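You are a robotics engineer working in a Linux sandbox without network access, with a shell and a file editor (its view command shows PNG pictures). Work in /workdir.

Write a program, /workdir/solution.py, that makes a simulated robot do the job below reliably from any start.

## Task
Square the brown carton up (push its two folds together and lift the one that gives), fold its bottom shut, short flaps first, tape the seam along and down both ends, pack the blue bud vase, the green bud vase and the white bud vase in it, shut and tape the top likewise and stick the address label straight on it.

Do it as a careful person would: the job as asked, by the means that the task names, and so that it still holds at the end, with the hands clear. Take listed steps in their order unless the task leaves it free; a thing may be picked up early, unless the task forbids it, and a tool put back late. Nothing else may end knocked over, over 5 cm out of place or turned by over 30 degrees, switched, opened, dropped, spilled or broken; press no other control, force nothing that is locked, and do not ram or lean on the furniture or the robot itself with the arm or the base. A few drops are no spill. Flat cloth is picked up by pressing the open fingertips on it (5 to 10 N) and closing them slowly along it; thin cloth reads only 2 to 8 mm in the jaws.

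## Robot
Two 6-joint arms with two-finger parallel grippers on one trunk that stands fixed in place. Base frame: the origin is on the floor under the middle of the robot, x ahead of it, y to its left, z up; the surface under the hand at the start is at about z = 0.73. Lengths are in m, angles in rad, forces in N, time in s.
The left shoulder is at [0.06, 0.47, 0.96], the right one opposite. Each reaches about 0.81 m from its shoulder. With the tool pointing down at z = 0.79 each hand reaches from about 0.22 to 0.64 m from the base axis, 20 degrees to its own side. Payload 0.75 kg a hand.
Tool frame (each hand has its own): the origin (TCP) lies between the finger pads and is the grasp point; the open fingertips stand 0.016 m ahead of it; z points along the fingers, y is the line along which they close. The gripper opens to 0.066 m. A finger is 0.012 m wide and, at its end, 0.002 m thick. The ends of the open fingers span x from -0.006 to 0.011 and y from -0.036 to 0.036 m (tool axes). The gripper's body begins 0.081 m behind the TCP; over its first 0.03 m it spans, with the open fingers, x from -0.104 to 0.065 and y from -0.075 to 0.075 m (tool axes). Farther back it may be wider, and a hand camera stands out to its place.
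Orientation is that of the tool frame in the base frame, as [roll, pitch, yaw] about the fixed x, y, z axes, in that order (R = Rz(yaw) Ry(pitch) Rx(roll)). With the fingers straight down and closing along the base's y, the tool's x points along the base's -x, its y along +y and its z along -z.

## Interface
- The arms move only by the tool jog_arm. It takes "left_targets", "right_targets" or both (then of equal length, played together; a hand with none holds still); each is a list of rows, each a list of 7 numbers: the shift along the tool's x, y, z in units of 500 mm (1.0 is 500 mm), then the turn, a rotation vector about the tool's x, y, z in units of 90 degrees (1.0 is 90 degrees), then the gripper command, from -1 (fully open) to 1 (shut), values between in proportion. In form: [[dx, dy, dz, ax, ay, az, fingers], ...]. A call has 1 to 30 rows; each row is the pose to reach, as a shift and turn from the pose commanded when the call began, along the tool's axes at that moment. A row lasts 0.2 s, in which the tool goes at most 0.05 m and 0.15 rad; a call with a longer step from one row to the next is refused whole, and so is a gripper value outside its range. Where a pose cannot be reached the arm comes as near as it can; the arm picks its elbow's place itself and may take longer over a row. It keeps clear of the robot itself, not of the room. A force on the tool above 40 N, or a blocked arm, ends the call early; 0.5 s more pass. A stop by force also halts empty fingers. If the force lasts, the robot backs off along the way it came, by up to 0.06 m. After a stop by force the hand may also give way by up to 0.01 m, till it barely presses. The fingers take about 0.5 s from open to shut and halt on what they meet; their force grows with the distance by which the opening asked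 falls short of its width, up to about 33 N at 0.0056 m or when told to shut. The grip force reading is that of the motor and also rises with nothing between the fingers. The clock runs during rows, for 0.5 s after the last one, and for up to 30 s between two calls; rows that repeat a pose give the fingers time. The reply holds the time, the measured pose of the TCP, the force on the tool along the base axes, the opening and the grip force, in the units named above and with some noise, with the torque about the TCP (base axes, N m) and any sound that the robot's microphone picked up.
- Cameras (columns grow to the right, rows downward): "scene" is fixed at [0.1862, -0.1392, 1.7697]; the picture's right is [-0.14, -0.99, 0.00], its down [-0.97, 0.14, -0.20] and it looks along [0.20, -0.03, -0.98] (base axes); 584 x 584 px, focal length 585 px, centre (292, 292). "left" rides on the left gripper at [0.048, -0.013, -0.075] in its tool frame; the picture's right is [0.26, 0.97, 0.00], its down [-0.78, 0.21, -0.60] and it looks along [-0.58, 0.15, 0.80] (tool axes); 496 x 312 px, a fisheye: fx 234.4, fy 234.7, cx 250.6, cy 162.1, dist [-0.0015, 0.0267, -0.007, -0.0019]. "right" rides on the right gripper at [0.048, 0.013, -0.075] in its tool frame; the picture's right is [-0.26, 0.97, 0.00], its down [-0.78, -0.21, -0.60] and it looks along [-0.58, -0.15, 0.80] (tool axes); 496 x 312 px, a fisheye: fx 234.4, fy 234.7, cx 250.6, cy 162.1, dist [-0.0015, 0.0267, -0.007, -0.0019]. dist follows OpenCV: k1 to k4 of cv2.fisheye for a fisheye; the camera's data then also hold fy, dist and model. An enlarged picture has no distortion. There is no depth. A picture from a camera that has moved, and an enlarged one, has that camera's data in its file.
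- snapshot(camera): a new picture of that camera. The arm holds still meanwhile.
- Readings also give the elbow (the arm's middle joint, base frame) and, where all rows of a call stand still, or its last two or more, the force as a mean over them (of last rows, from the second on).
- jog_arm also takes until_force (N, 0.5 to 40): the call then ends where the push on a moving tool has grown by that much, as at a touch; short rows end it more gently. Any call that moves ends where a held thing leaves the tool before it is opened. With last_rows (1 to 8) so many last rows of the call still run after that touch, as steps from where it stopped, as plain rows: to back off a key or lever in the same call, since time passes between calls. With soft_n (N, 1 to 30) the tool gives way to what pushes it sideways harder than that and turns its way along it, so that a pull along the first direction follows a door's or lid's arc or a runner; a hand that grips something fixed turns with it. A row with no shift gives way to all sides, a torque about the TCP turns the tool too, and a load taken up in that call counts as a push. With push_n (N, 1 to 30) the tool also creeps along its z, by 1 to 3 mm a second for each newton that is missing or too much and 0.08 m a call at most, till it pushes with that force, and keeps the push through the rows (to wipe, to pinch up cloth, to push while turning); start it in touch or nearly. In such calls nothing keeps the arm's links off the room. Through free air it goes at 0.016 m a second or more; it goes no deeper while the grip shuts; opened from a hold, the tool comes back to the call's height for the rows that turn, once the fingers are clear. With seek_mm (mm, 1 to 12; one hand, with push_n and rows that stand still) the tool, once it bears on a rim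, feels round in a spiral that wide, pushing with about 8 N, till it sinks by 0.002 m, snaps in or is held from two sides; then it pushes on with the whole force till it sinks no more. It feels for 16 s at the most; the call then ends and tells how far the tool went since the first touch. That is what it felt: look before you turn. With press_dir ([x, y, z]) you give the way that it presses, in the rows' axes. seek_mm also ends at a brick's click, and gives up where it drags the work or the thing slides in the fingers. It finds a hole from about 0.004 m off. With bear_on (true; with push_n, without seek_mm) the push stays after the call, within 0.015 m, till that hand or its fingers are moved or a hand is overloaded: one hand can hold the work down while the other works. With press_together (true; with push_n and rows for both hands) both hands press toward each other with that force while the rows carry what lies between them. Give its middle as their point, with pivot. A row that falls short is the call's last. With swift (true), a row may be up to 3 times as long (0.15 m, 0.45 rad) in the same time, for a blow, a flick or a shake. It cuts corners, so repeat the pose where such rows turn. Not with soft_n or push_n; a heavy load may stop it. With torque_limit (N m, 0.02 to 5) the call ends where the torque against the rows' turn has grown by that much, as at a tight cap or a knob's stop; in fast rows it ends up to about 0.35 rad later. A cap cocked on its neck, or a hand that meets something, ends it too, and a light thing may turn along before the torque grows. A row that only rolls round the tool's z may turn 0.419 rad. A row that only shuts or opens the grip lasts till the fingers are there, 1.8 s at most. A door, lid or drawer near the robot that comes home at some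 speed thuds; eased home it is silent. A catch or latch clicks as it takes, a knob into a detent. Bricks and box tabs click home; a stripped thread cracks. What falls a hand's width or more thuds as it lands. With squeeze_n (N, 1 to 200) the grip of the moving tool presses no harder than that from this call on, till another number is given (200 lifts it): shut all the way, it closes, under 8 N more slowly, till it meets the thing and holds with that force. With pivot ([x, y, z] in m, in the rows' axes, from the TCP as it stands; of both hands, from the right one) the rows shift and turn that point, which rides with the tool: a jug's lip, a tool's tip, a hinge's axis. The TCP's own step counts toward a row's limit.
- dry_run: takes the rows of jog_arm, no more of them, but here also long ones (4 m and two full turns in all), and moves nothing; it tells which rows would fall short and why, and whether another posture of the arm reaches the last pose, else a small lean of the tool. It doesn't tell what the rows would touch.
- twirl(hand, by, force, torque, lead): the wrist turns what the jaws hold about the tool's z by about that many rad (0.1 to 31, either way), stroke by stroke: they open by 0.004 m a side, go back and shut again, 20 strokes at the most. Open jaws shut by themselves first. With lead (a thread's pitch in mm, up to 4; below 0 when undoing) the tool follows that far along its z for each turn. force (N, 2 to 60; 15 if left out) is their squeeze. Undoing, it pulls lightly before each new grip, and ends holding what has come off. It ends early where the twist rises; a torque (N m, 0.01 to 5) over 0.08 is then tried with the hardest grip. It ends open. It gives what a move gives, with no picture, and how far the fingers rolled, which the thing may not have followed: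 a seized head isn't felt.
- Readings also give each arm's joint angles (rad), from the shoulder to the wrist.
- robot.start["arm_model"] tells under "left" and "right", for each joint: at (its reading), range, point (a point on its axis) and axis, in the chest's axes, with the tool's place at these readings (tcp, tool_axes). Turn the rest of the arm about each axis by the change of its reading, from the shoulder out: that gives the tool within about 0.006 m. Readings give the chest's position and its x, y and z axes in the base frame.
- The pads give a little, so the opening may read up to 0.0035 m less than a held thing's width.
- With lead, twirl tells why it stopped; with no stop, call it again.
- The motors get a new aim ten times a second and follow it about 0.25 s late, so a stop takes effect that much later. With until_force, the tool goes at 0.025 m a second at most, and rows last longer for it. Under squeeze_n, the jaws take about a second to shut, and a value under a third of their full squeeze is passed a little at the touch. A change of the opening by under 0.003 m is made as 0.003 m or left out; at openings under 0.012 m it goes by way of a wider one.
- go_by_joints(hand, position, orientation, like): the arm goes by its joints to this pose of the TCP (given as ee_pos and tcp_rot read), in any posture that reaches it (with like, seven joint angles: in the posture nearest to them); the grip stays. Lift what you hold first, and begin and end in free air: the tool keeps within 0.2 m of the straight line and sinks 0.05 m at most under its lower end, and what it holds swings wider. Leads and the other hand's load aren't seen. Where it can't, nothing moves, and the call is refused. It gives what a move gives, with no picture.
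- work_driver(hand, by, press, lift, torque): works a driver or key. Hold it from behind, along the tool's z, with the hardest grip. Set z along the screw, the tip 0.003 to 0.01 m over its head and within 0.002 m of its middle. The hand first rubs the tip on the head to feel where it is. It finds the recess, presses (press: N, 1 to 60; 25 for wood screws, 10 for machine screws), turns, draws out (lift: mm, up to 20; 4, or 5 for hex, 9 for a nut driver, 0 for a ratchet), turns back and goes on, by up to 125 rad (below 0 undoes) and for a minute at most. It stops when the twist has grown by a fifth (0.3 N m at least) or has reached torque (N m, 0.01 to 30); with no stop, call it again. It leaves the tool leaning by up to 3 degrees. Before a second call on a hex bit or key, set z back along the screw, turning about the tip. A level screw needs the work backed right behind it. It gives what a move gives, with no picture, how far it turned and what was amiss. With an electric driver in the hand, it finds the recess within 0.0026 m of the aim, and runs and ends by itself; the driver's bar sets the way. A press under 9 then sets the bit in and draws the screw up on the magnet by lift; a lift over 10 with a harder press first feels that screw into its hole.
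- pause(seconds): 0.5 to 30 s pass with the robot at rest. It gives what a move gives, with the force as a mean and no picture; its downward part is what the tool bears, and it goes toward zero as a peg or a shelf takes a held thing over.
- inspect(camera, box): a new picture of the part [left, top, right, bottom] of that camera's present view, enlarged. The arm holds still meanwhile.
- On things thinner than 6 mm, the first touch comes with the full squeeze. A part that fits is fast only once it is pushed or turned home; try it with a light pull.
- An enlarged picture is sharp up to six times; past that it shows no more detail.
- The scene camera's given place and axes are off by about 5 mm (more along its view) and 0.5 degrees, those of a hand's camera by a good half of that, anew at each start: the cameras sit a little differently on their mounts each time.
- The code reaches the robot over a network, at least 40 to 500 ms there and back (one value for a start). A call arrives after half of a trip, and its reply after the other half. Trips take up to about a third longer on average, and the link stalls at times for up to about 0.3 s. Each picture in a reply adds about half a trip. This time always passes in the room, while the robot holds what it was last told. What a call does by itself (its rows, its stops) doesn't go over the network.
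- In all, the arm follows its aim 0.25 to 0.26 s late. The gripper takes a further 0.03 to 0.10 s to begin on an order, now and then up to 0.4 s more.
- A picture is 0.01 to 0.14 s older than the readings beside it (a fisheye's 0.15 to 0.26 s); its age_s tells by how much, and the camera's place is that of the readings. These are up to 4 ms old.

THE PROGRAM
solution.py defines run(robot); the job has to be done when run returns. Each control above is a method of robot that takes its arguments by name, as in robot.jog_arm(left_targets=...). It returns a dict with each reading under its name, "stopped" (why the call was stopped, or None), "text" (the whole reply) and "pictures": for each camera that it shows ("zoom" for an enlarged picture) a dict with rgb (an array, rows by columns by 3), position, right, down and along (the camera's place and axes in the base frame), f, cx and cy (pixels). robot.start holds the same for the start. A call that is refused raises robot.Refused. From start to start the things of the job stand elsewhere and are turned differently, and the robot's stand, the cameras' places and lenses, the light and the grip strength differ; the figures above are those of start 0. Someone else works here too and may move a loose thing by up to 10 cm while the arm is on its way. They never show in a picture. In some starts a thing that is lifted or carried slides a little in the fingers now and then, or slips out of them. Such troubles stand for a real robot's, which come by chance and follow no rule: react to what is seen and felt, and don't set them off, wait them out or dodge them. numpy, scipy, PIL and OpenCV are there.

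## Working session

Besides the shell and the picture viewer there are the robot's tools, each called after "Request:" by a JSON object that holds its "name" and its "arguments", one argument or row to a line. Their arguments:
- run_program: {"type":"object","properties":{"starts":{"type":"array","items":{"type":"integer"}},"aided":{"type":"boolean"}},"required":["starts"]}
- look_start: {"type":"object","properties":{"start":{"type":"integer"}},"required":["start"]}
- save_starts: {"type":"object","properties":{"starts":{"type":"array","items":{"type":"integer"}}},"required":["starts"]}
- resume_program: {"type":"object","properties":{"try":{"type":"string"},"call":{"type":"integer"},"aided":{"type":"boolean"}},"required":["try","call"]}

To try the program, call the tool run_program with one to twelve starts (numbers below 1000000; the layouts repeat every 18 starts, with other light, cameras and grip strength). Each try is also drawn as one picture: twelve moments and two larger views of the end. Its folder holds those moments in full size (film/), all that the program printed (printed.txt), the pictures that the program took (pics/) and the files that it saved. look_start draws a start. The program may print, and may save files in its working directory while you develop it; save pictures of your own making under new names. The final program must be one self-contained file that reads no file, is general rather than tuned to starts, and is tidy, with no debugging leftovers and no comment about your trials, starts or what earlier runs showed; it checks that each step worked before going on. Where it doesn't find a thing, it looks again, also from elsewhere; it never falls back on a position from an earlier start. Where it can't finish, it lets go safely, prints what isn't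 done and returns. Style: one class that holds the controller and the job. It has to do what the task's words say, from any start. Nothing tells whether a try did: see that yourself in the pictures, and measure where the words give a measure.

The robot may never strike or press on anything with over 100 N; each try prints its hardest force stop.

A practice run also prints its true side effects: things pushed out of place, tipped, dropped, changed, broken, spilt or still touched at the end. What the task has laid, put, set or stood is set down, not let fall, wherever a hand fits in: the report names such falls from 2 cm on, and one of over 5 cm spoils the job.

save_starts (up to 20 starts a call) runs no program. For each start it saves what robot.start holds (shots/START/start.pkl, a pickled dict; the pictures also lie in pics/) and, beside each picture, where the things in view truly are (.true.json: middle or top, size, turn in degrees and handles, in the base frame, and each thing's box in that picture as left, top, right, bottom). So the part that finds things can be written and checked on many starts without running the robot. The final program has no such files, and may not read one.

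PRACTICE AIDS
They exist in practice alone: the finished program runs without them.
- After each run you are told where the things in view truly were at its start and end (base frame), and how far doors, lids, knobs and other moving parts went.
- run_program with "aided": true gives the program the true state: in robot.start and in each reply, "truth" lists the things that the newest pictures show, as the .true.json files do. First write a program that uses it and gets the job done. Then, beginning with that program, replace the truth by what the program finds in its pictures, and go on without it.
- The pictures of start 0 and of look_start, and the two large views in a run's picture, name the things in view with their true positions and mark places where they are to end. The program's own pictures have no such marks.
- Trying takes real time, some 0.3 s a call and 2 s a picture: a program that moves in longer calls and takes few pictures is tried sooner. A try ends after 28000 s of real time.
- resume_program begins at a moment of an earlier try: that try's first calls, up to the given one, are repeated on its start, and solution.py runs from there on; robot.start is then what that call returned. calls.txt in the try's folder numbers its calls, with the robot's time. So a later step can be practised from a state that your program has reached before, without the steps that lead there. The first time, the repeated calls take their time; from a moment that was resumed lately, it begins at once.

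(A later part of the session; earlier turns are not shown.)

```bash
cd /workdir/src; cat 8_stages.py
```

```text
    # ------------------------------------------------------------ squaring the carton

    def survey(self):
        self.measure_flat(6)
        self.find_vases(COLOURS)
        self.find_label()
        self.park('left')
        self.find_gun()
        self.blocks.pop('unknown', None)
        self.board_home = self.board[:2]
        self.edge = min(np.vstack(flat_shape(self.tube[:3]) + board_shape(self.board))[:, 0].min(), 0.295)

    def make_room(self):
        """Where the vases crowd the carton, slides their board a little to the left; never out of its place."""
        def left_to_go():
            return BOARD_SLIDE - norm(self.board[:2] - self.board_home)

        flat = skewed(self.tube, FLAT_SKEW)[:3]
        margin = plan_squaring(flat, self.obstacles(['carton']))[1]
        if left_to_go() < 0.01 or margin > 0.018:
            return
        vases = [block for colour in COLOURS for block in self.blocks[colour]]
        push, gained = plan_push(flat, self.board, left_to_go(), self.obstacles(('carton', 'board', *COLOURS)), vases)
        self.note('room', margin, push, gained)  # dev
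        allowance = 0.01
        for _ in range(2 if gained > margin + 0.002 else 0):
            way = pushing_way(self.board, push[0], left_to_go() - allowance, *push[1:])
            heading = self.board[2]
            self.reach('right', way, WIDE)
            self.settle(0.015, right=way[1])
            self.settle(0.01, right=way[2])
            self.glide(0.005, right=way[3])
            self.glide(0.01, right=way[4:])
            self.park('right')
            self.find_vases(COLOURS)
            self.park('left')
            self.board[2] = heading + wrap(2 * (self.board[2] - heading)) / 2
            self.note('slid', self.board[:2] - self.board_home, (self.board[2] - heading) / DEG)  # dev
            if left_to_go() < 0.005 or abs(self.board[2] - heading) > 15 * DEG:
                return
            allowance = max(allowance - left_to_go(), -0.005)

    def drag_flat(self):
        """Slides the flat carton to where both hands have room to square it."""
        for tries in range(6):
            flat, blocks = skewed(self.tube, FLAT_SKEW)[:3], self.obstacles(['carton'])
            site, margin = plan_squaring(flat, blocks)
            self.note('margin', min(squaring_margins(flat, flat, blocks)), margin)  # dev
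            if min(squaring_margins(flat, flat, blocks)) > min(margin - 0.003 - 0.0015 * tries, 0.015):
                return
            top = 2 * HALF_W * np.sin(self.tube[3])
            self.reach('right', [dragging(flat, top + 0.065), dragging(flat, 0), dragging(site, 0)], WIDE)
            self.settle(0.015, right=dragging(flat, top + 0.03))
            if self.lies_still():
                self.settle(0.01, right=dragging(flat, top + 0.015))
                self.glide(0.004, right=[dragging(flat, 0.0095), (dragging(flat, 0.0095), -6 * Z)])
                self.glide(0.009, right=dragging_way(flat, site))
                self.glide(0.01, right=[dragging(site, 0.0095), dragging(site, top + 0.06)])
                self.note_tube(skewed(site, self.tube[3]))
            self.measure_tube()
            self.note('dragged', flat * [1000, 1000, 1 / DEG], site * [1000, 1000, 1 / DEG], (self.tube[:3] - site) * [1000, 1000, 1 / DEG])  # dev
        raise Trouble('the flat carton could not be brought within reach')

    def open_carton(self):
        """Pushes the two folds together, lifts the right one and bends the carton past square, since it springs back."""
        G, skew, blocks = floor_frame(self.tube), min(self.tube[3] / DEG, 86), self.obstacles(['carton'])
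        roll = max((-90, 90), key=lambda each: leeway('left', backstop_way(G, each), 0, blocks))
        left, right = G, G

        def hands(stop, lift):
            return dict(left=left @ backstop(roll, *stop), right=right @ lifter(*lift))

        def arc(*span):
            angles = np.maximum(np.linspace(*span), skew)
            return dict(left=carry(left, [holding(roll, a) for a in angles]),
                        right=carry(right, [(raising(a), raising_push(a)) for a in angles]))

        def tips():
            return tip_of(self.at('left'), 0.002), tip_of(self.at('right'), 0.002, -WIDE / 2)

        self.reach('left', backstop_way(G, roll), 0)
        self.reach('right', [G @ T for T in [lifter(0.242, 0.1)] + OPENING_POSES], WIDE)
        self.settle(0.015, **hands((-0.112, 0.04), (0.242, 0.04)))
        if not self.lies_still():
            raise Trouble('the flat carton has been moved')
        self.settle(0.015, **hands((-0.112, 0.015), (0.242, 0.015)))
        self.glide(0.005, **hands((-0.112, -0.004), (0.242, -0.001)))
        left, right = (level(*G[:2, 3], tip[2], self.tube[2]) for tip in tips())
        u, _, height = tip_of(raising(skew), 0.002, -WIDE / 2)
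        self.settle(0.01, **hands((-0.115, 0.03), (u + 0.027, height + 0.02)))
        self.settle(0.005, **hands((-0.113, 0.015), (u + 0.022, height + 0.01)))
        self.settle(0.004, **hands((-0.109, 0.0035), (u + 0.012, height + 0.001)))
        self.glide(0.004, **hands((-0.1015, 0.002), (u, height)))
        self.note('touch', apply(inverse(left), tips()[0]), apply(inverse(right), tips()[1]))  # dev
        self.lifted = True
        self.glide(0.004, **arc(2, 2, 1))
        self.glide(0.006, **arc(4, 36, 9))
        self.note('36', apply(inverse(left), tips()[0]), apply(inverse(right), tips()[1]), norm(np.subtract(*tips())))  # dev
        if skew < 30 and abs(norm(np.subtract(*tips())) - 0.315) > 0.009:
            self.glide(0.006, **arc(32, 2, 6))
            self.glide(0.01, **hands((-0.112, 0.004), (0.242, 0.01)))
            raise Trouble('the fold did not give')
        self.glide(0.01, **arc(42, 90, 11))
        self.note_tube(skewed(self.tube, np.pi / 2))
        self.glide(right=carry(right, [(T, raising_push(90)) for T in (raising(90, 87), bending(90))]))
        self.glide(0.02, left=[left @ backstop(roll, *spot) for spot in ((-0.113, 0.035, 46), (-0.13, 0.11, 50), (-0.26, 0.17))])
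        self.glide(0.01, right=carry(right, [(bending(a), raising_push(a)) for a in range(95, 136, 5)]))
        self.wait(25)
        self.glide(0.01, right=[(right @ bending(a), -Z * (a - 85) / 6) for a in range(130, 89, -5)] + [right @ bending(90, 0.05)])

    def pinch_flap(self, side):
        self.fingers(side, 0)
        self.note('pinch', self.opening[side])  # dev
        if not 0.0012 < self.opening[side] < 0.01:
            self.fingers(side, WIDE)
            raise Trouble('the flap is not in the fingers')

    def stand_carton(self):
        """Takes the lying carton by the upper flap on the robot's side and stands it on its other end."""
        def merit(hold):
            way = standing_way(self.tube, standing(self.site, self.upright), *hold)
            return (min(leeway('right', filled(way), 0, self.obstacles(['carton'])), 0.025) - 0.0002 * abs(hold[1])
                    + min(leeway('right', way[:4], WIDE, self.blocks['robot']), 0.036) - 0.0004 * hold[2])

        hold = max(itertools.product((-90, 90), (0, 10, -10, 18, -18), (30, 38)), key=merit)
        self.note('hold', hold)  # dev
        way = standing_way(self.tube, standing(self.site, self.upright), *hold)
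        self.reach('right', way, WIDE)
        if not self.lies_still():
            raise Trouble('the lying carton has been moved')
        self.settle(right=way[1])
        self.glide(0.012, right=way[2:4])
        self.pinch_flap('right')
        self.glide(0.02, right=way[4:7])
        self.fingers('right', 0.033)
        self.note_box(self.site, 0, 0)
        self.glide(right=way[7])

    # ------------------------------------------------------------ shutting the flaps

    def bring(self, waypoints, opening=0):
        """Brings both hands to the start of their ways in the carton's frame, coming from above. Gives that frame."""
        frame = standing(self.box, self.upright)
        for side, way in waypoints.items():
            self.reach(side, [above(side, frame @ split(way[0])[0], 0.06)] + carry(frame, way), opening)
        self.settle(0.02, **{side: above(side, frame @ split(way[0])[0], 0.03) for side, way in waypoints.items()})
        frame = self.follow_box()
        self.settle(0.01, **{side: carry(frame, [split(way[0])[0]]) for side, way in waypoints.items()})
        return frame

    def both(self, frame, step, waypoint, *spans):
        """Glides both hands through a waypoint function's values for each of the arguments in spans."""
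        self.glide(step, **{side: carry(frame, [waypoint(side, *np.atleast_1d(each)) for each in spans]) for side in SIDES})

    def lift_off(self, *sides, height=0.07):
        self.glide(**{side: shifted(self.goal(side), height * Z) for side in sides or SIDES})

    def spread_flaps(self):
        """Bends the long flaps outward, since the short ones cannot pass them where they lean in."""
        leans = {'left': self.box[4 + BACK] / DEG, 'right': self.box[4 + FRONT] / DEG}
        frame = self.bring({side: [spreading(side, leans[side] + 18), spreading(side, -28)] for side in SIDES}, STRADDLE)
        self.glide(0.006, **{side: carry(frame, [spreading(side, leans[side])]) for side in SIDES})
        self.both(frame, 0.006, spreading, -14, -28)
        self.rep('spread')  # dev
        self.wait(6)
        self.both(frame, 0.008, spreading, -14, 9)
        self.lift_off()
        self.note_box(self.box, 0, -7)

    def tuck(self, frame, flap):
        """Bends a short flap far down with one finger; the other one, outside the wall, keeps the carton from sliding."""
        self.glide(grips={'right': 0.052}, right=carry(frame, [tucking(flap, 0.07, -0.055, 0, 0.052)]))
        self.settle(0.01, right=carry(frame, [tucking(flap, 0.067, -0.035, 0, 0.052)]))
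        self.glide(0.006, right=carry(frame, [tucking(flap, 0.066, 0, 3, 0.052), tucking(flap, 0.066, 0.008, 5, 0.052)]))
        self.glide(0.005, {'right': 0.04}, right=carry(frame, [tucking(flap, 0.066, 0.033, 7, 0.04)]))
        self.rep('tuck')  # dev
        self.wait(20)
        self.glide(0.006, {'right': 0.06}, right=carry(frame, [tucking(flap, 0.054, 0.012, 2, 0.06)]))
        self.glide(0.015, right=carry(frame, [tucking(flap, 0.054, -0.055, 0, 0.06)]))

    def fold_short_flaps(self):
        """Folds both short flaps in together, then bends each far down, so that it springs back only to level."""
        frame = self.bring({side: WORK_POSES[side][side == 'left'] for side in SIDES})
        self.both(frame, 0.008, folding_short, *np.linspace(0, 103, 12))
        self.rep('short')  # dev
        self.wait(4)
        self.glide(0.01, right=carry(frame, [folding_short('right', a)[0] for a in (85, 70, 55, 40)]))
        self.tuck(frame, FAR)
        self.glide(0.01, left=carry(frame, [folding_short('left', a)[0] for a in (85, 70, 55, 40)]))
        self.glide(left=shifted(self.goal('left'), frame[:3, :3] @ [0.1, -0.03, 0.05]))
        self.tuck(self.follow_box([70, self.box[4 + FRONT] / DEG, 86, self.box[4 + BACK] / DEG]), NEAR)
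        self.lift_off('right')
        self.note_box(self.box, 88, -5)

    def fold_long_flaps(self):
        """Folds both long flaps in together and leaves the left hand holding them down."""
        start = min(self.box[4 + FRONT], self.box[4 + BACK], 0) / DEG
        frame = self.bring({side: [folding_long(side, start, 0.015), folding_long(side, 90)] for side in SIDES})
        self.both(frame, 0.008, folding_long, *np.linspace(start, 90, 11))
        self.rep('long')  # dev
        self.wait(6)
        self.glide(left=carry(frame, [holding_down(0, 0, 8), holding_down(0, -10, 8)]))
        self.glide(0.004, {'left': TWO_TIPS}, left=carry(frame, [holding_down(TWO_TIPS, -10, 8)]))
        self.glide(left=carry(frame, [holding_down(TWO_TIPS, 0, 10)]))
        self.rep('two')  # dev
        self.glide(left=carry(frame, [holding_down(TWO_TIPS, 0, 18)]), right=carry(frame, [folding_long('right', 90)[0]]))
        self.glide(right=shifted(self.goal('right'), frame[:3, :3] @ [0, 0.05, 0.07]))
        self.rep('held')  # dev
        self.note_box(self.box, 90, 90)

    # ------------------------------------------------------------ taping

    def hold_gun(self, grasp):
        self.hold('right', 'gun', 0.4, [-0.11, 0.04, 0], GUN_POINTS, grasp)

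    @property
    def grasp(self):
        return self.load['right'].grasp

    def gun_way(self, place, grasp):
        """Postures from above the lying gun down to its handle. The hand may come a little askew, for its wrist's sake."""
        ways = []
        for skew in np.array([0, 4, -4, 8, -8]) * DEG:
            T = level(*place[:2], GUN_Z, place[2]) @ grasp
            T[:3, :3] = spin(2, skew) @ T[:3, :3]
            qs = easiest('right', [raised(T, height) for height in (0.12, 0.08, 0.04, 0)])
            ways += [] if qs is None else [(min(ease(qs), 0.1) - 0.2 * abs(skew), qs)]
        if not ways:
            raise Trouble('the tape gun is out of reach')
        return max(ways, key=lambda way: way[0])[1]

    def take_gun(self):
        for _ in range(3):
            self.find_gun()
            qs = self.gun_way(self.gun, GUN_GRASP)
            self.travel('right', qs[0], GUN_OPENING)
            self.note('gun q', qs[0], qs[-1], ease(qs))  # dev
            self.settle(0.02, right=forward('right', qs[2]))
            gun, share, hits = refine(self.true(self.snapshot('right')), 'red', gun_shape, self.gun, [0.005, 0.005, 0.03], (0.008, 0.004))
            self.note('gun near', (gun - self.gun) * [1000, 1000, 1 / DEG], share, hits)  # dev
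            if share > 0.5 and hits > 8:
                break
            self.glide(right=forward('right', qs[0]))
        else:
            raise Trouble('the tape gun does not keep still')
        self.settle(0.01, right=forward('right', qs[3]))
        self.fingers('right', 0)
        self.note('handle', self.opening['right'], self.robot.last['right_grasp_force'])  # dev
        self.hold_gun(GUN_GRASP)
        self.gun_home = self.gun if self.gun_home is None else self.gun_home
        self.glide(0.012, right=forward('right', qs[0]))
        self.measure_grasp()

    def put_gun(self):
        """Lays the gun back. Where it has tipped in the fingers, its nose lands first and the table tips it back."""
        qs = self.gun_way(self.gun_home, pose(self.grasp[:3, 3], GUN_GRASP[:3, :3]))
        high, near, _, down = forward('right', qs)
        self.travel('right', qs[0])
        self.settle(0.02, right=near)
        self.glide(0.005, right=[down, (down, -3 * Z)])
        self.rep('laid')  # dev
        self.let_go('right', GUN_OPENING)
        self.gun, self.gun_home, self.blocks['gun'] = self.gun_home, None, gun_blocks(self.gun_home)
        self.glide(right=high)

    def measure_grasp(self):
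        """Finds with the hand's camera how the gun sits in the fingers."""
        view, hand, within = self.true(self.snapshot('right')), self.at('right'), inverse(self.grasp)
< truncated lines 269-353 >
...ape_contrasts(view, leg)).min(axis=0) > 0.07) > 0.85 for view in views)
        self.park(side)
        return taped

    def tape_is_on(self):
        return self.seam_is_taped() and all(map(self.end_is_taped, SIDES))

    def tape_seam(self):
        """Runs the gun up the far wall, along the seam and down the near wall, while the left hand holds the carton."""
        frame = self.follow_box()
        self.reach('right', [frame @ T @ self.grasp for T in TAPE_WAY])
        self.measure_grasp()
        self.start_tape()
        height = self.roll_tape(ROLLER_UP - 0.001, [(-0.09, 85), (-0.05, 85), (-0.01, 85)])
        self.measure_grasp()
        self.glide(left=carry(frame, [holding_down(TWO_TIPS, 0, 0, 0.025)]))
        self.glide(0.02, {'left': 0.016}, left=carry(frame, [holding_aside(-0.053, 0.025)]))
        self.glide(0.008, left=carry(frame, [holding_aside(-0.053), holding_aside(-0.053, 0, 12)]))
        self.rep('aside')  # dev
        height = self.roll_tape(height, [(0.023, 82), (0.057, 69), (0.09, 57)])
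        self.measure_grasp()
        self.run_gun(0.006, (0.096, height, 55, 2, 3), (0.1, height + 0.008, 50), (ROLLER_OUT + 0.02, height + 0.004, 40))
        self.glide(0.008, left=carry(frame, [holding_aside(*spot) for spot in ((-0.053,), (-0.053, 0.015), (-0.028, 0.015), (-0.028,))]))
        self.glide(left=carry(frame, [holding_aside(-0.028, 0, 17), holding_aside(-0.028, 0, 17, 2)]))
        self.rep('in')  # dev
        self.end_tape()
        self.rep('ended')  # dev
        self.glide(left=carry(frame, [holding_aside(-0.028), holding_aside(-0.03, 0.02), holding_aside(-0.15, 0.08)]))
        self.glide(right=carry(frame, [gun_at(0.12, 0.06, 70, 0.03) @ self.grasp]))
        self.measure_grasp()

    # ------------------------------------------------------------ moving the standing carton

    def clamp(self, y, z, site):
        """Clamps the carton by its end walls and slides it to a site. Gives its frame there."""
        frame = self.bring({side: [clamping(side, y, z, 0.014), clamping(side, y, z)] for side in SIDES})
        self.both(frame, 0.004, clamping, (y, z), (y, z, 0, CLAMP))
        frames = [standing(place, self.upright) for place in np.linspace(self.box[:3], site, 6)]
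        self.glide(0.008, **{side: [carry(each, [clamping(side, y, z, 0, CLAMP)])[0] for each in frames] for side in SIDES})
        self.box[:3] = site
        self.note_carton(box_shape(self.box, self.upright), self.box)
        return frames[-1]

    def tow(self):
        """Draws the carton to its site by a long flap, with whichever hand reaches it best."""
        def margins(hold):
            yield 0.02 - 0.0002 * abs(hold[3]) if abs(self.box[4 + hold[1]]) < 25 * DEG else -1
            yield leeway(hold[0], towing_way(self.box, self.site, self.upright, *hold[1:]), WIDE, self.obstacles(['carton']))

        (side, *hold), margin = best_of(itertools.product(SIDES, (FRONT, BACK), (-90, 90), (0, 18, -18)), margins)
        self.note('tow', side, hold, margin)  # dev
        if margin > -0.005:
            way = towing_way(self.box, self.site, self.upright, *hold)
            self.reach(side, way, WIDE)
            self.settle(0.012, **{side: way[1]})
            self.pinch_flap(side)
            self.glide(0.01, **{side: way[2:-1]})
            self.fingers(side, 0.033)
            self.glide(**{side: way[-1]})
            self.box[:3] = self.site
            self.find_box()

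    def strayed(self, distance, degrees):
        return norm(self.box[:2] - self.site[:2]) > distance or abs(self.box[2] - self.site[2]) > degrees * DEG

    def place_box(self):
        """Measures the standing carton and brings it back to its site. While open at both ends it would fold up if clamped."""
        self.find_box()
        stiff = self.upright or min(self.box[4 + NEAR], self.box[4 + FAR]) > 70 * DEG
        if self.strayed(0.04, 15) or self.strayed(0.015, 7) and not stiff:
            self.tow()
        if self.strayed(0.012, 5) and stiff:
            z = 0.005 if self.upright else -0.022
            self.both(self.clamp(0, z, self.site), 0.012, clamping, (0, z), (0, z, 0.02), (0, z + 0.1, 0.025))
            self.find_box()

    def lay_down(self):
        """Lifts the carton by two spots near its front wall, so that it turns between the fingertips onto its back wall."""
        frame = self.clamp(0.037, -0.005, self.site)
        self.both(frame, 0.005, clamping, *[(y, z, 0, LIFTING_CLAMP) for y, z in ((0.037, -0.005), (0.032, 0.034), (0.012, 0.049))])
        self.wait(5)
        self.both(frame, 0.005, clamping, *[(y, z, 0, LIFTING_CLAMP) for y, z in ((0, 0.037), (-0.021, 0.027), (-0.021, 0.005))])
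        self.both(frame, 0.005, clamping, (-0.027, -0.004, 0, LIFTING_CLAMP), (-0.027, -0.004))
        self.both(frame, 0.008, clamping, (-0.027, 0, 0.02), (-0.02, 0.08, 0.025))
        self.upright = True
        self.note_tube(laid(self.site))

    # ------------------------------------------------------------ packing

    def look_at_vase(self, side, colour):
        """Measures a vase with the camera of the hand that is about to take it."""
        foot = vase_below(*self.true(self.snapshot(side)), self.vases[colour])
        if foot is None:
            raise Trouble(f'the {colour} vase has been moved')
        self.note('vase', colour, (foot - self.vases[colour]) * 1000)  # dev
        self.note_vase(colour, foot)

    def take_vase(self, side, colour, heading, pitch):
        def hand(back):
            return vase_frame(self.vases[colour], heading) @ on_neck(pitch, back)

        self.reach(side, [hand(0.06), hand(0)], NECK_OPENING)
        self.look_at_vase(side, colour)
        self.settle(0.012, **{side: hand(0.027)})
        self.look_at_vase(side, colour)
        self.settle(0.006, **{side: [hand(0.018), hand(0)]})
        self.fingers(side, 0, 20)
        self.note('neck', self.opening[side])  # dev
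        self.hold(side, colour, 0.1, 0.03 * Z, VASE_POINTS, on_neck(pitch))
        self.glide(0.01, **{side: raised(hand(0), 0.035)})
        self.check_vase(side)

    def check_vase(self, side):
        if not 0.016 < self.opening[side] < 0.026:
            self.let_go(side, NECK_OPENING)
            raise Trouble('a vase is not in the fingers')

    def set_vase_down(self, side, foot):
        colour, grasp = self.load[side].name, self.load[side].grasp
        pitch = -np.arcsin(grasp[2, 2]) / DEG
        down = vase_frame(foot, best_hold(side, foot, (pitch,), self.obstacles())[0][0]) @ grasp
        self.reach(side, [raised(down, 0.035), down])
        self.check_vase(side)
        self.settle(0.01, **{side: raised(down, 0.012)})
        self.glide(0.004, **{side: raised(down, -0.002)})
        self.let_go(side, NECK_OPENING)
        self.lift_off(side)
        self.note_vase(colour, foot)

    def relay(self, colour, pitches):
        """Has the left hand bring a vase within the right one's reach."""
        foot, blocks = self.vases[colour], self.obstacles([colour])
        (heading, pitch), _ = best_hold('left', foot, (80, 70, 60), blocks)
        spot, margin = plan_relay(foot, pitch, pitches, self.blocks['board'][0], self.edge, blocks)
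        self.note('relay', spot, margin)  # dev
        if margin < 0:
            raise Trouble(f'there is no room to hand the {colour} vase on')
        self.take_vase('left', colour, heading, pitch)
        self.set_vase_down('left', spot)
        self.park('left')

    def pack_vase(self, colour):
        slot = SLOTS[COLOURS.index(colour)]
        (heading, pitch), margin = best_hold('right', self.vases[colour], slot[2], self.obstacles([colour]))
        if margin < 0.01:
            self.relay(colour, slot[2])
            (heading, pitch), _ = best_hold('right', self.vases[colour], slot[2], self.obstacles([colour]))
        self.take_vase('right', colour, heading, pitch)

        def way(skew):
            return [standing(self.box, True) @ T @ on_neck(pitch) for T in packing_way(slot, skew)]

        skew = max((0, -5, 5, -10, 10), key=lambda each: min(ease(easiest('right', way(each))), 0.15) - 0.002 * abs(each))
        self.reach('right', way(skew))
        self.check_vase('right')
        self.follow_box()
        self.settle(0.012, right=way(skew)[1:3])
        self.glide(0.005, right=way(skew)[3:])
        self.rep('down')  # dev
        self.let_go('right', 0.036)
        self.glide(0.01, right=[raised(way(skew)[-1], 0.02), shifted(way(skew)[2], -0.01 * standing(self.box, True)[:3, 0] * np.sign(slot[0][0]))])
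        self.lift_off('right', height=0.08)

    def is_packed(self, colour):
        """Looks down into the carton for a patch of a vase's glaze."""
        frame = standing(self.box, True)
        spots = apply(frame, grid(np.arange(-0.08, 0.081, 0.005), np.arange(-0.045, 0.046, 0.005), [0]))
        for view in self.tour('right', frame[:3, 3], 0.27, 3, (65, 80, 95, 110), cone=16):
            view = self.true(view)[0]
            glaze = np.nan_to_num(sample(view['maps'][colour], project(view, spots[:, None] + 0.014 * RING)))
            self.note('packed', colour, [round(float(np.nan_to_num(sample(view['maps'][c], project(view, spots[:, None] + 0.014 * RING))).mean(axis=1).max()), 2) for c in COLOURS])  # dev
            if glaze.mean(axis=1).max() > 0.55:
                return True
        return False

    # ------------------------------------------------------------ the label

    def label_hold(self):
        """The skew with which the left hand takes the label and the pitch with which it lays it on."""
        def margins(hold):
            yield 0.02 - 0.0001 * sum(hold) + 0.0036
            yield leeway('left', carry(level(*self.label[:2], LABEL_Z, self.label[2]), peeling_way(hold[0])), LABEL_OPENING,
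                         self.obstacles(['feeder']) + [TABLE_BLOCK])
            yield leeway('left', carry(standing(self.box, True) @ LABEL_PLACE, sticking_way(*hold)), 0, self.obstacles(['carton']))

        return best_of(itertools.product((0, 15, 30, 45), (36, 48)), margins)[0]

    def take_label(self):
        """Pinches the end that stands out from the feeder and peels the label off."""
        self.find_label()
        self.peeling = self.label_hold()
        way = [level(*self.label[:2], LABEL_Z, self.label[2]) @ T for T in peeling_way(self.peeling[0])]
        self.reach('left', way, LABEL_OPENING)
        views = self.true(self.snapshot('left'), self.zoom([*self.label[:2], LABEL_Z], 0.12))
        now, share, _ = refine(views, 'paper', label_shape, self.label, [0.01, 0.01, 0.05], (0.01, 0.005, 0.003))
        self.note('label near', self.peeling, (now - self.label) * [1000, 1000, 1 / DEG], share)  # dev
        if share < 0.25 or norm(now[:2] - self.label[:2]) > 0.007:
            raise Trouble('the label has been moved')
        self.settle(0.01, left=way[1])
        self.glide(0.002, {'left': 0}, left=way[2])
        self.fingers('left', 0)
        self.glide(0.006, left=way[3:])
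        self.hold('left', 'label', 0, 0 * Z, held_label_shape([LABEL_HALF[0], 0, 0, 35 * DEG, 0])[0], on_label(self.peeling[0], 28, 35))

    def put_label_back(self):
        way = [level(*self.label[:2], LABEL_Z, self.label[2]) @ T for T in peeling_way(self.peeling[0])[::-1]]
        self.reach('left', way)
        self.glide(0.006, left=way[1:4])
        self.let_go('left', LABEL_OPENING)
        self.glide(0.006, left=way[4:])
        self.park('left')

    def aim_label(self, place, lean):
        """Where to bring the label that hangs over its place, given how the cameras see it sit in the fingers."""
        def fit(views):
            found, share, _ = refine(views, 'paper', held_label_shape, guess, [0.01, 0.01, 0.1, 0.1, 0.003], (0.015, 0.008, 0.004, 0.003))
            self.note('label', (found - guess) * [1000, 1000, 1 / DEG, 1 / DEG, 1000], share)  # dev
            return found if share > 0.4 else None

        end = apply(place, LABEL_HALF * X)
        found = guess = [*end[:2], bearing(place[:3, 0]), lean * DEG, end[2] + 0.01]
        with suppress(*[Trouble] * self.retrying):
            found = self.search('the held label', end, 0.12, self.tour('right', end, 0.2, 3, (50, 65), unit(place[:3, 0] + Z)), fit)
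        return level(*end, guess[2]) @ inverse(level(*found[:2], end[2], found[2])) @ place

    def lay_label(self):
        """Lays the label down on the carton and has the right hand pin it while the left one lets go."""
        skew, pitch = self.peeling
        self.reach('left', carry(standing(self.box, True) @ LABEL_PLACE, sticking_way(skew, pitch)))
        place = self.follow_box() @ LABEL_PLACE
        self.settle(0.01, left=place @ on_label(skew, pitch, pitch + 7, 0, 0.01))
        way = self.aim_label(place, pitch + 7) @ np.array(sticking_way(skew, pitch))
        self.reach('right', carry(place, [pressing(0.13, 0, 0.06), pressing(-0.04, 0)]), 0)
        self.settle(0.02, right=place @ pressing(0.04, 0, 0.05)[0])
        self.settle(0.004, left=raised(way[1], 0.01))
        self.glide(0.004, left=list(way[1:5]))
        self.press(place, [(0.036, 0), (0.01, 0)])
        self.glide(0.01, right=carry(place, [pressing(0.01, 0, 0.006), pressing(0.01, 0), pressing(0.01, 0, 0, 7)]))
        self.let_go('left', 0.008)
        self.glide(0.004, left=way[5])
        self.glide(left=raised(shifted(way[5], -0.04 * way[5][:3, 2]), 0.04))
        self.glide(0.01, right=carry(place, [pressing(0.01, 0), pressing(0.01, 0, 0.03)]))
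        self.park('left')

    def smooth_label(self):
        place = standing(self.box, True) @ LABEL_PLACE
        if norm(tip_of(self.goal('right')) - place[:3, 3]) > 0.05:
            self.reach('right', carry(place, [pressing(0, 0, 0.04), pressing(-0.04, 0), pressing(0.04, 0)]), 0)
        self.press(place, itertools.product((-0.024, -0.043, 0, 0.022, 0.043), (0, -0.021, 0.021)))
        self.lift_off('right')

    def label_turn(self):
        """By how much the label on the carton is turned from the seam; None if it is not seen there."""
        place = standing(self.box, True) @ LABEL_PLACE
        views = [*self.tour('left', place[:3, 3], 0.25, 1, (55, 70), cone=40)]
        self.park()
        views.append(self.zoom(place[:3, 3], 0.14))
        shape, guess = partial(label_shape, height=place[2, 3]), [*place[:2, 3], self.box[2]]
        start, score = seek(self.true(*views), 'paper', shape, guess, 0.025, np.arange(-20, 21, 4) * DEG, 0.003)
        found, share, _ = refine(self.true(*views), 'paper', shape, start, [0.02, 0.02, 0.1], (0.004, 0.003))
        self.note('label on', (found - guess) * [1000, 1000, 1 / DEG], score, share)  # dev
        return abs(found[2] - self.box[2]) if score > 0.18 and share > 0.4 else None

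    def press(self, frame, spots):
        for x, y in spots:
            self.glide(0.012, right=carry(frame, [pressing(x, y, 0.012), pressing(x, y), pressing(x, y, 0, 7), pressing(x, y, 0, 7),
                                                  pressing(x, y), pressing(x, y, 0.012)]))
```

```bash
cd /workdir/src; sed -n 262,358p 8_stages.py
```

```text
        self.let_go('right', GUN_OPENING)
        self.gun, self.gun_home, self.blocks['gun'] = self.gun_home, None, gun_blocks(self.gun_home)
        self.glide(right=high)

    def measure_grasp(self):
        """Finds with the hand's camera how the gun sits in the fingers."""
        view, hand, within = self.true(self.snapshot('right')), self.at('right'), inverse(self.grasp)
        slip, share, _ = refine(view, 'red', lambda p: placed(hand @ twist(p) @ within, GUN_RED), np.zeros(6),
                                [0.01, 0.002, 0.01, 0.04, 0.2, 0.12], (0.02, 0.012, 0.006, 0.003))
        self.note('slip', slip[:3] * 1000, slip[3:] / DEG, share)  # dev
        if share < 0.5 or not 0.017 < self.opening['right'] < 0.028:
            raise Trouble('the tape gun is not in the fingers as it should be')
        self.hold_gun(self.grasp @ inverse(twist(slip)))

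    def run_gun(self, step, *spots):
        """Leads the roller through spots: x, height and the handle's angle, then the push along the seam and down."""
        frame, self.heard = standing(self.box, self.upright), []
        waypoints = [(gun_at(*spot[:3]) @ self.grasp, np.array([spot[3], 0, -spot[4]]) if spot[3:] else NO_PUSH) for spot in spots]
        self.glide(step, right=carry(frame, waypoints))
        self.note('gun', np.array(spots[-1]), (inverse(frame) @ self.at('right') @ inverse(self.grasp))[:3, 3] - LONG_H * Z, self.heard)  # dev
        return ' '.join(self.heard)

    def dab(self, end, degrees, heights):
        """Dabs the roller on an end wall, harder at each of the heights, till the roll is heard to unwind.

        It does so briskly, as the gun would yield in the fingers to a slow push. Gives what was heard."""
        for k, height in enumerate(heights):
            clear = (end * (ROLLER_OUT + 0.024), height, degrees)
            self.run_gun(0.012, clear)
            pressed = (end * (ROLLER_OUT - min(0.004 + 0.003 * k, 0.014)), height, degrees, -end * 4.5, 0)
            heard = self.run_gun(0.045, pressed, pressed, clear)
            self.measure_grasp()
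            if 'rip' in heard:
                return heard
        return ''

    def start_tape(self):
        """Sticks the tape's end on the far wall and takes the roller up over the edge.

        Where the end has caught too low and the tape snaps on its way up, it is torn off and started higher."""
        clear = -ROLLER_OUT - 0.024
        self.glide(left=(self.goal('left'), -23 * Z))
        for higher in (0, 0.003, 0.008):
            self.run_gun(0.02, (clear, 0, 115))
            if not self.dab(-1, 120, np.add(LEG_STARTS, higher)):
                raise Trouble('the tape did not stick to the wall')
            if 'snap' not in self.dab(-1, 124, LEG_TOPS):
                break
            self.run_gun(0.012, (clear - 0.02, 0.075, 105))
        self.glide(left=(self.goal('left'), -18 * Z))
        self.run_gun(0.008, (clear + 0.008, ROLLER_UP + 0.013, 110), (-0.09, ROLLER_UP + 0.011, 88), (-0.09, ROLLER_UP + 0.003, 85))

    def roll_tape(self, height, stretch):
        """Rolls lightly along the top and presses at each place, which also tells how high the top is. Gives that height."""
        for x, degrees in stretch:
            for force in (6, 8, 10):
                heard = self.run_gun(0.008, (x, height, degrees, 2, 3), (x, height, degrees, (6 - force) / np.tan(degrees * DEG), force))
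                roller = inverse(standing(self.box, self.upright)) @ self.at('right') @ inverse(self.grasp)
                height = np.clip(roller[2, 3] - LONG_H + 0.0005, ROLLER_UP - 0.009, ROLLER_UP + 0.009)
                heard += self.run_gun(0.008, (x, height, degrees, 2, 3))
                if 'snap' in heard:
                    raise Trouble('the tape has torn')
                if 'rip' in heard:
                    break
        return height

    def end_tape(self):
        """Sticks the tape down the near wall and tears it off."""
        self.dab(1, 23, LEG_TOPS)
        self.dab(1, 25, LEG_MIDDLES)
        self.dab(1, 28, LEG_ENDS)
        self.run_gun(0.012, (0.19, 0.0365, 45))

    def tape_contrasts(self, view, spots):
        """How the colour at spots on the carton's middle line differs from that of the card on either side."""
        view, frame = self.true(view)[0], standing(self.box, self.upright)
        middle, *sides = (np.log(colours_at(view, apply(frame, spots + y * Y))) for y in (0.012, -0.04, 0.04))
        return middle - np.array(sides)

    def seam_is_taped(self):
        self.park()
        view = self.zoom(standing(self.box, self.upright)[:3, 3], 0.16)
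        redder = self.tape_contrasts(view, grid(np.linspace(-0.092, 0.092, 30), [0], [LONG_H])) @ [1, 0, -1]
        return np.mean(redder.min(axis=0) > 0.15) > 0.85

    def end_is_taped(self, side):
        """Looks with a hand at the end wall on its side, where the tape may show only by its gloss."""
        frame = standing(self.box, self.upright)
        leg = grid([-SIGN[side] * (HALF_L + CARD)], [0], LONG_H - np.linspace(0.008, 0.03, 8))
        views = self.tour(side, apply(frame, leg[4]), 0.2, 3, (55, 70, 85, 100), -SIGN[side] * frame[:3, 0])
        views = self.legs(views, frame, side)  # dev
        taped = any(np.mean(norm(self.tape_contrasts(view, leg)).min(axis=0) > 0.07) > 0.85 for view in views)
        self.park(side)
        return taped

    def tape_is_on(self):
        return self.seam_is_taped() and all(map(self.end_is_taped, SIDES))
```

```bash
cd /workdir/src; cat 9_job.py; cat 7_find.py
```

```text
    # ------------------------------------------------------------ the job

    def square(self):
        if self.retrying:
            self.measure_tube()
        if abs(self.tube[3] - np.pi / 2) > 8 * DEG:
            self.make_room()
            self.drag_flat()
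            self.open_carton()
            self.find_tube()
        if abs(self.tube[3] - np.pi / 2) > 8 * DEG:
            raise Trouble('the carton is not square')

    def stand(self):
        self.site = plan_work(self.obstacles(['carton']), self.edge)[0]
        self.note('site', self.site, min(work_margins(self.site, self.obstacles(['carton']), self.edge)))  # dev
        if self.retrying:
            self.find_carton(False)
        if not self.stands:
            self.stand_carton()
        self.find_box()

    def spread(self, lean=-6):
        self.place_box()
        if max(self.box[4 + FRONT], self.box[4 + BACK]) > lean * DEG:
            self.spread_flaps()
            self.find_box()

    def shut_short(self):
        self.spread(-1)
        self.fold_short_flaps()
        self.find_box()
        if min(self.box[4 + NEAR], self.box[4 + FAR]) < 76 * DEG:
            raise Trouble('a short flap stands too high')

    def shut_and_tape(self):
        self.place_box()
        if self.retrying and self.tape_is_on():
            return
        self.fold_long_flaps()
        self.take_gun()
        self.tape_seam()
        self.put_gun()
        if not self.tape_is_on():
            raise Trouble('the tape does not cover the seam and both ends')

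    def turn(self):
        if self.retrying:
            self.find_carton(True)
        if not self.upright:
            self.find_box()
            self.lay_down()
            self.find_tube()
        if not self.stands:
            self.stand_carton()
        self.find_box()

    def pack(self, colour):
        self.place_box()
        if not (self.retrying and self.is_packed(colour)):
            self.park()
            self.find_vases(list(self.vases))
            self.park()
            self.pack_vase(colour)
            if not self.is_packed(colour):
                raise Trouble(f'the {colour} vase was not seen in the carton')
        del self.vases[colour]
        self.blocks.pop(colour, None)

    def stick_label(self):
        if self.load['left'].name == 'label':
            self.find_box()
        else:
            self.place_box()
            if not self.retrying or self.label_turn() is None:
                self.take_label()
        if self.load['left'].name == 'label':
            self.lay_label()
        self.smooth_label()
        self.find_box()
        turn = self.label_turn()
        if turn is None or turn > 5 * DEG:
            raise Trouble('the label does not lie straight on the carton')

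    def return_gun(self):
        if self.gun_home is not None:
            self.take_gun()
            self.put_gun()
        self.park()

    def recover(self):
        """Takes the hands clear of the work and puts back what they hold."""
        for side in ('right', 'left'):
            now = self.goal(side)
            back = shifted(now, -0.04 * now[:3, 2] * (now[2, 2] > -0.77 and not self.load[side].name))
            for rise in (0.09, 0.05, 0.02) if now[2, 3] < 0.97 else ():
                try:
                    self.glide(0.015, **{side: [back, raised(back, rise)]})
                    break
                except Trouble:
                    continue
        for side in SIDES:
            if self.load[side].name == 'gun':
                self.put_gun()
            elif self.load[side].name in COLOURS:
                self.set_vase_down(side, self.vases[self.load[side].name])
        self.park()

    def attempt(self, name, step):
        """Does a step, and again after trouble. Tells whether it got done."""
        troubles = Trouble, self.robot.Refused, ValueError
        for tries in range(4):
            self.retrying = tries > 0
            try:
                self.keep_watch()
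                step()
                return True
            except troubles as trouble:
                print(f'Trouble with {name}: {trouble}.')
                for _ in range(2):
                    with suppress(*troubles):
                        self.recover()
                        break
        if self.load['left'].name == 'label':
            with suppress(*troubles):
                self.put_label_back()
        return False

    def steps(self):
        def shutting(end):
            return [(f'folding the short {end} flaps', self.shut_short), (f'shutting and taping the {end}', self.shut_and_tape)]

        return [('looking round', self.survey), ('squaring the carton', self.square), ('standing the carton', self.stand),
                ('spreading the bottom flaps', self.spread), *shutting('bottom'), ('turning the carton over', self.turn),
                ('spreading the top flaps', self.spread),
                *[(f'packing the {colour} vase', partial(self.pack, colour)) for colour in COLOURS],
                *shutting('top'), ('sticking the label on', self.stick_label), ('laying the tape gun back', self.return_gun)]

    def work(self, first=0):
        steps = self.steps()
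        for k, (name, step) in list(enumerate(steps))[first:]:
            if not self.attempt(name, step):
                print('Not done: ' + ', '.join(name for name, _ in steps[k:]) + '.')
                return
        print('The carton is packed, taped and labelled.')

    # ------------------------------------------------------------ finding things

    def find_flat(self, guess=(0.42, -0.22, -np.pi / 2), reach=0.28):
        """Place of the flat carton, and the scene view that shows it."""
        self.scene = self.snapshot('scene')
        place, score = seek(self.true(self.scene), 'brown', flat_shape, guess, reach, np.arange(-90, 90, 4) * DEG, 0.006)
        view = self.zoom([*place[:2], TABLE], 0.24)
        place, share, _ = refine(self.true(view), 'brown', flat_shape, place, [0.02, 0.02, 0.1])
        if score < 0.2 or share < 0.4:
            raise Trouble('the flat carton was not found')
        return place, view

    def measure_flat(self, count):
        """Finds the flat carton and calibrates the arms and cameras on it."""
        self.park()
        place, view = self.find_flat()
        for _ in range(3):
            views, first = [view], place
            for side in SIDES:
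                views += self.tour(side, [*place[:2], TABLE], 0.34, count)
                self.park(side)
            place, view = self.find_flat(first, 0.14)
            if norm(place[:2] - first[:2]) < 0.003 and abs(place[2] - first[2]) < DEG:
                break
        else:
            raise Trouble('the flat carton does not keep still')
        for _ in range(2):
            traced = [(view, len(self.places), trace_flat(*self.true(view), place)) for view in views]
            sightings = self.sightings + [sighting for sighting in traced if sighting[2] is not None]
            self.errors, places = calibrate(sightings, self.places + [place], self.errors)
            place = places[-1]
        self.sightings, self.places = [(dict(view, rgb=None, maps=None), k, edges) for view, k, edges in sightings], places
        if min(sum(view['camera'] == side for view, _, _ in sightings) for side in SIDES) < 3:
            raise Trouble('the hands did not see enough of the flat carton')
        self.note_tube([*place, FLAT_SKEW])

    def search(self, what, centre, half, tour, fit):
        """Looks with the scene camera, whose view an arm may block, and then along a hand's tour till the fit succeeds."""
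        views = self.true(self.zoom(centre, half))
        for view in tour:
            views += self.true(view)
            for some in (views, views[1:])[:len(views) - 1]:
                found = fit(some)
                if found is not None:
                    return found
        raise Trouble(what + ' was not found')

    def search_table(self, what, side, centre, distance, fit):
        return self.search(what, centre, 0.25, self.tour(side, centre, distance, 5, (60, 72, 85)), fit)

    def ground(self, points):
        """Height of what a vase would stand on at these points."""
        over_board = block_distance(board_blocks(self.board)[0], points * [1, 1, 0] + BOARD_TOP * Z) < 0.001
        return np.where(over_board, BOARD_TOP, TABLE)

    def note_vase(self, colour, foot):
        self.vases[colour], self.blocks[colour] = foot, vase_blocks(foot)

    def find_vases(self, colours):
        """Finds the board and the vases that are still to be packed."""
        def fit(views):
            board, score = seek(views, 'wood', board_shape, [0.38, 0.08, 0], 0.22, np.arange(0, 180, 5) * DEG)
            self.board, share, _ = refine(views, 'wood', board_shape, board, [0.02, 0.02, 0.1])
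            feet = [seek_vase(views, colour, np.array([*board[:2], BOARD_TOP]), 0.2, self.ground) for colour in colours]
            return feet if score > 0.2 and share > 0.4 and all(foot is not None for foot in feet) else None

        guess = (0.38, 0.08) if self.board is None else self.board[:2]
        for colour, foot in zip(colours, self.search_table('a vase', 'left', [*guess, BOARD_TOP], 0.32, fit)):
            self.note_vase(colour, foot)
        self.blocks['board'] = board_blocks(self.board)

    def find_label(self):
        def fit(views):
            feeder, _ = seek(views, 'navy', feeder_shape, [0.55, 0.05, 0], 0.25, np.arange(-45, 45, 6) * DEG, 0.005)
            label, score = seek(views, 'paper', label_shape, feeder * [1, 1, 0], 0.045, np.arange(-60, 61, 4) * DEG, 0.003)
            label, share, _ = refine(views, 'paper', label_shape, label, [0.02, 0.02, 0.1], (0.006, 0.003))
            return label if score > 0.18 and share > 0.4 else None

        guess = (0.53, 0.06) if self.label is None else self.label[:2]
        self.label = self.search_table('the label', 'left', [*guess, LABEL_Z], 0.28, fit)
        self.blocks['feeder'] = feeder_blocks(self.label)

    def find_gun(self):
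        """Finds the tape gun on the right of the table or, if it was not laid back, any way round where it fell."""
        def fit(views):
            gun, score = seek(views, 'red', gun_shape, [*guess[:2], 0], reach, np.arange(-turn, turn + 1, 4) * DEG)
            gun, share, hits = refine(views, 'red', gun_shape, gun, [0.02, 0.02, 0.1])
            return gun if score > 0.2 and share > 0.4 and hits > 40 else None

        if self.gun_home is None:
            centre, guess, reach, turn = (0.42, -0.58), (0.56, -0.62), 0.22, 60
        else:
            centre, guess, reach, turn = self.fallen, self.fallen, 0.27, 180
        self.gun = self.search_table('the tape gun', 'right', [*centre[:2], GUN_Z], 0.36, fit)
        self.blocks['gun'] = gun_blocks(self.gun)

    def keep_watch(self):
        """Looks whether someone has moved the things that stand about, and finds those anew that look different."""
        self.park()
        before, self.watched = self.watched, self.snapshot('scene')
        finders = [(list(self.vases), partial(self.find_vases, list(self.vases))), (['feeder'], self.find_label), (['gun'], self.find_gun)]
        self.note('watch', [round(float(changed(*self.true(before or self.watched, self.watched), self.blocks[name])), 2) for names, _ in finders for name in names if name in self.blocks])  # dev
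        for names, find in finders if before else ():
            if any(changed(*self.true(before, self.watched), self.blocks[name]) > 0.4 for name in names if name in self.blocks):
                with suppress(Trouble):
                    find()
                self.park()
        if self.site is not None and min(work_margins(self.site, self.obstacles(['carton']), self.edge)) < 0:
            self.site = plan_work(self.obstacles(['carton']), self.edge)[0]

    def note_carton(self, solids, place):
        self.blocks['carton'] = carton_blocks(solids, level(*place[:2], TABLE, place[2]))

    def note_tube(self, tube):
        self.tube, self.stands = np.array(tube), False
        self.note_carton(tube_shape(self.tube, self.upright), self.tube)

    def find_tube(self):
        """Measures the opened carton as it lies, from the scene camera and the right hand. Tells how well it fits."""
        guess, shape = self.tube, partial(tube_shape, shut=self.upright)
        self.park('left')
        views = [*self.tour('right', [*guess[:2], 0.79], 0.36, 2, (35, 50))]
        self.park('right')
        views.append(self.zoom([*guess[:2], 0.8], 0.3))
        fits = []
        for skew in np.array([90] if self.upright else [90, 65, 40, 20, 5]) * DEG:
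            start, _ = seek(self.true(views[-1]), 'brown', shape, skewed(guess, skew), 0.12, np.arange(-40, 41, 4) * DEG, 0.005)
            fits.append(refine(self.true(*views), 'brown', shape, start, [0.02, 0.02, 0.1, 0.3], (0.02, 0.012, 0.006, 0.003)))
            if fits[-1][1] > 0.7:
                break
        tube, share, _ = max(fits, key=lambda fit: fit[1])
        self.note('tube', tube[:2], tube[2:] / DEG, share)  # dev
        if share < 0.4:
            raise Trouble('the lying carton was not found')
        self.note_tube(tube)
        return share

    def measure_tube(self):
        """Measures the lying carton, however far it has been opened."""
        if self.lifted:
            self.find_tube()
            self.lifted = self.tube[3] > 5 * DEG
        if not self.lifted:
            self.measure_flat(3)

    def lies_still(self):
        view = self.true(self.zoom([*self.tube[:2], TABLE], 0.26))
        now, share, _ = refine(view, 'brown', lambda p: tube_shape([*p, self.tube[3]], self.upright), self.tube[:3],
                               [0.02, 0.02, 0.1], (0.02, 0.01, 0.004))
        leniency = 1 + 2 * np.sin(self.tube[3])
        self.note('lies', (now - self.tube[:3]) * [1000, 1000, 1 / DEG], share)  # dev
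        return share > 0.45 and np.all(np.abs(now - self.tube[:3]) < leniency * np.array([0.004, 0.004, 2 * DEG]))

    def note_box(self, place, short, long):
        """Notes where the carton is expected to stand, square, with its short and long flaps at these angles."""
        self.box, self.stands = np.array([*place[:3], np.pi / 2, *np.array([short, long, short, long]) * DEG]), True
        self.note_carton(box_shape(self.box, self.upright), self.box)

    def fit_box(self, views, guess, reaches=(0.015, 0.008, 0.004, 0.003)):
        spread = [0.02, 0.02, 0.1, 0.05] + [0.15] * 4
        return refine(views, 'brown', partial(box_shape, upright=self.upright), guess, spread, reaches)[:2]

    def find_box(self):
        """Measures the standing carton, whose flaps may not be as expected, with all cameras. Tells how well it fits."""
        def sought(flaps, degrees):
            shape, turns = partial(box_shape, upright=self.upright), np.arange(-degrees, degrees + 1, 4) * DEG
            return seek(self.true(views[0]), 'brown', shape, [*self.box[:3], np.pi / 2, *flaps], 0.14, turns)[0]

        self.park()
        views = [self.zoom(standing(self.box, self.upright)[:3, 3] + 0.03 * Z, 0.27)]
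        guess = sought(self.box[4:], 40)
        self.note_carton(box_shape(guess, self.upright), guess)
        for side in SIDES:
            views += self.tour(side, standing(guess, self.upright)[:3, 3], 0.36, 1, (40, 50, 60))
            self.park(side)
        fits = [self.fit_box(self.true(*views), guess)]
        for flaps in FLAP_STATES if fits[0][1] < 0.65 or self.retrying else ():
            fits.append(self.fit_box(self.true(*views), sought(np.tile(flaps, 2) * DEG, 88)))
        box, share = max(fits, key=lambda fit: fit[1] + 0.03 * (fit is fits[0]))
        self.note('box', box[:2], box[2:] / DEG, [round(fit[1], 2) for fit in fits[1:]], share)  # dev
        if share < 0.5:
            raise Trouble('the standing carton was not found')
        box[4:] = np.roll(box[4:], 2 * (abs(wrap(box[2] - self.site[2])) > np.pi / 2))
        box[2] = self.site[2] + wrap(2 * (box[2] - self.site[2])) / 2
        self.box = box
        self.note_carton(box_shape(box, self.upright), box)
        return share

    def find_carton(self, shut):
        """Finds out whether the carton lies or stands and, once its bottom is shut, which way up."""
        lying_fit = standing_fit = 0
        self.upright, self.tube = shut, laid(self.site) if shut else self.tube
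        with suppress(Trouble):
            lying_fit = self.find_tube()
        self.upright = False
        self.note_box(self.site, 90 * shut, 90 * shut)
        with suppress(Trouble):
            standing_fit = self.find_box()
        if not lying_fit and not standing_fit:
            raise Trouble('the carton was not found')
        if lying_fit > standing_fit:
            self.upright = shut
            self.note_tube(self.tube)
        elif shut and not self.seam_is_taped():
            self.upright = True
            self.note_box(self.box, 0, 0)

    def follow_box(self, angles=None):
        """Checks with the scene camera that the carton has shifted little, and gives its frame as it stands now."""
        self.box[4:] = self.box[4:] if angles is None else np.array(angles) * DEG
        view = self.true(self.zoom(standing(self.box, self.upright)[:3, 3], 0.22))
        now, share = self.fit_box(view, self.box, (0.015, 0.008, 0.004))
        self.note('still', (now - self.box)[:2] * 1000, (now - self.box)[2:] / DEG, share)  # dev
        if share < 0.45 or norm(now[:2] - self.box[:2]) > 0.018 or abs(now[2] - self.box[2]) > 8 * DEG:
            raise Trouble('the carton has been moved')
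        self.box[:3] = now[:3]
        return standing(self.box, self.upright)
```

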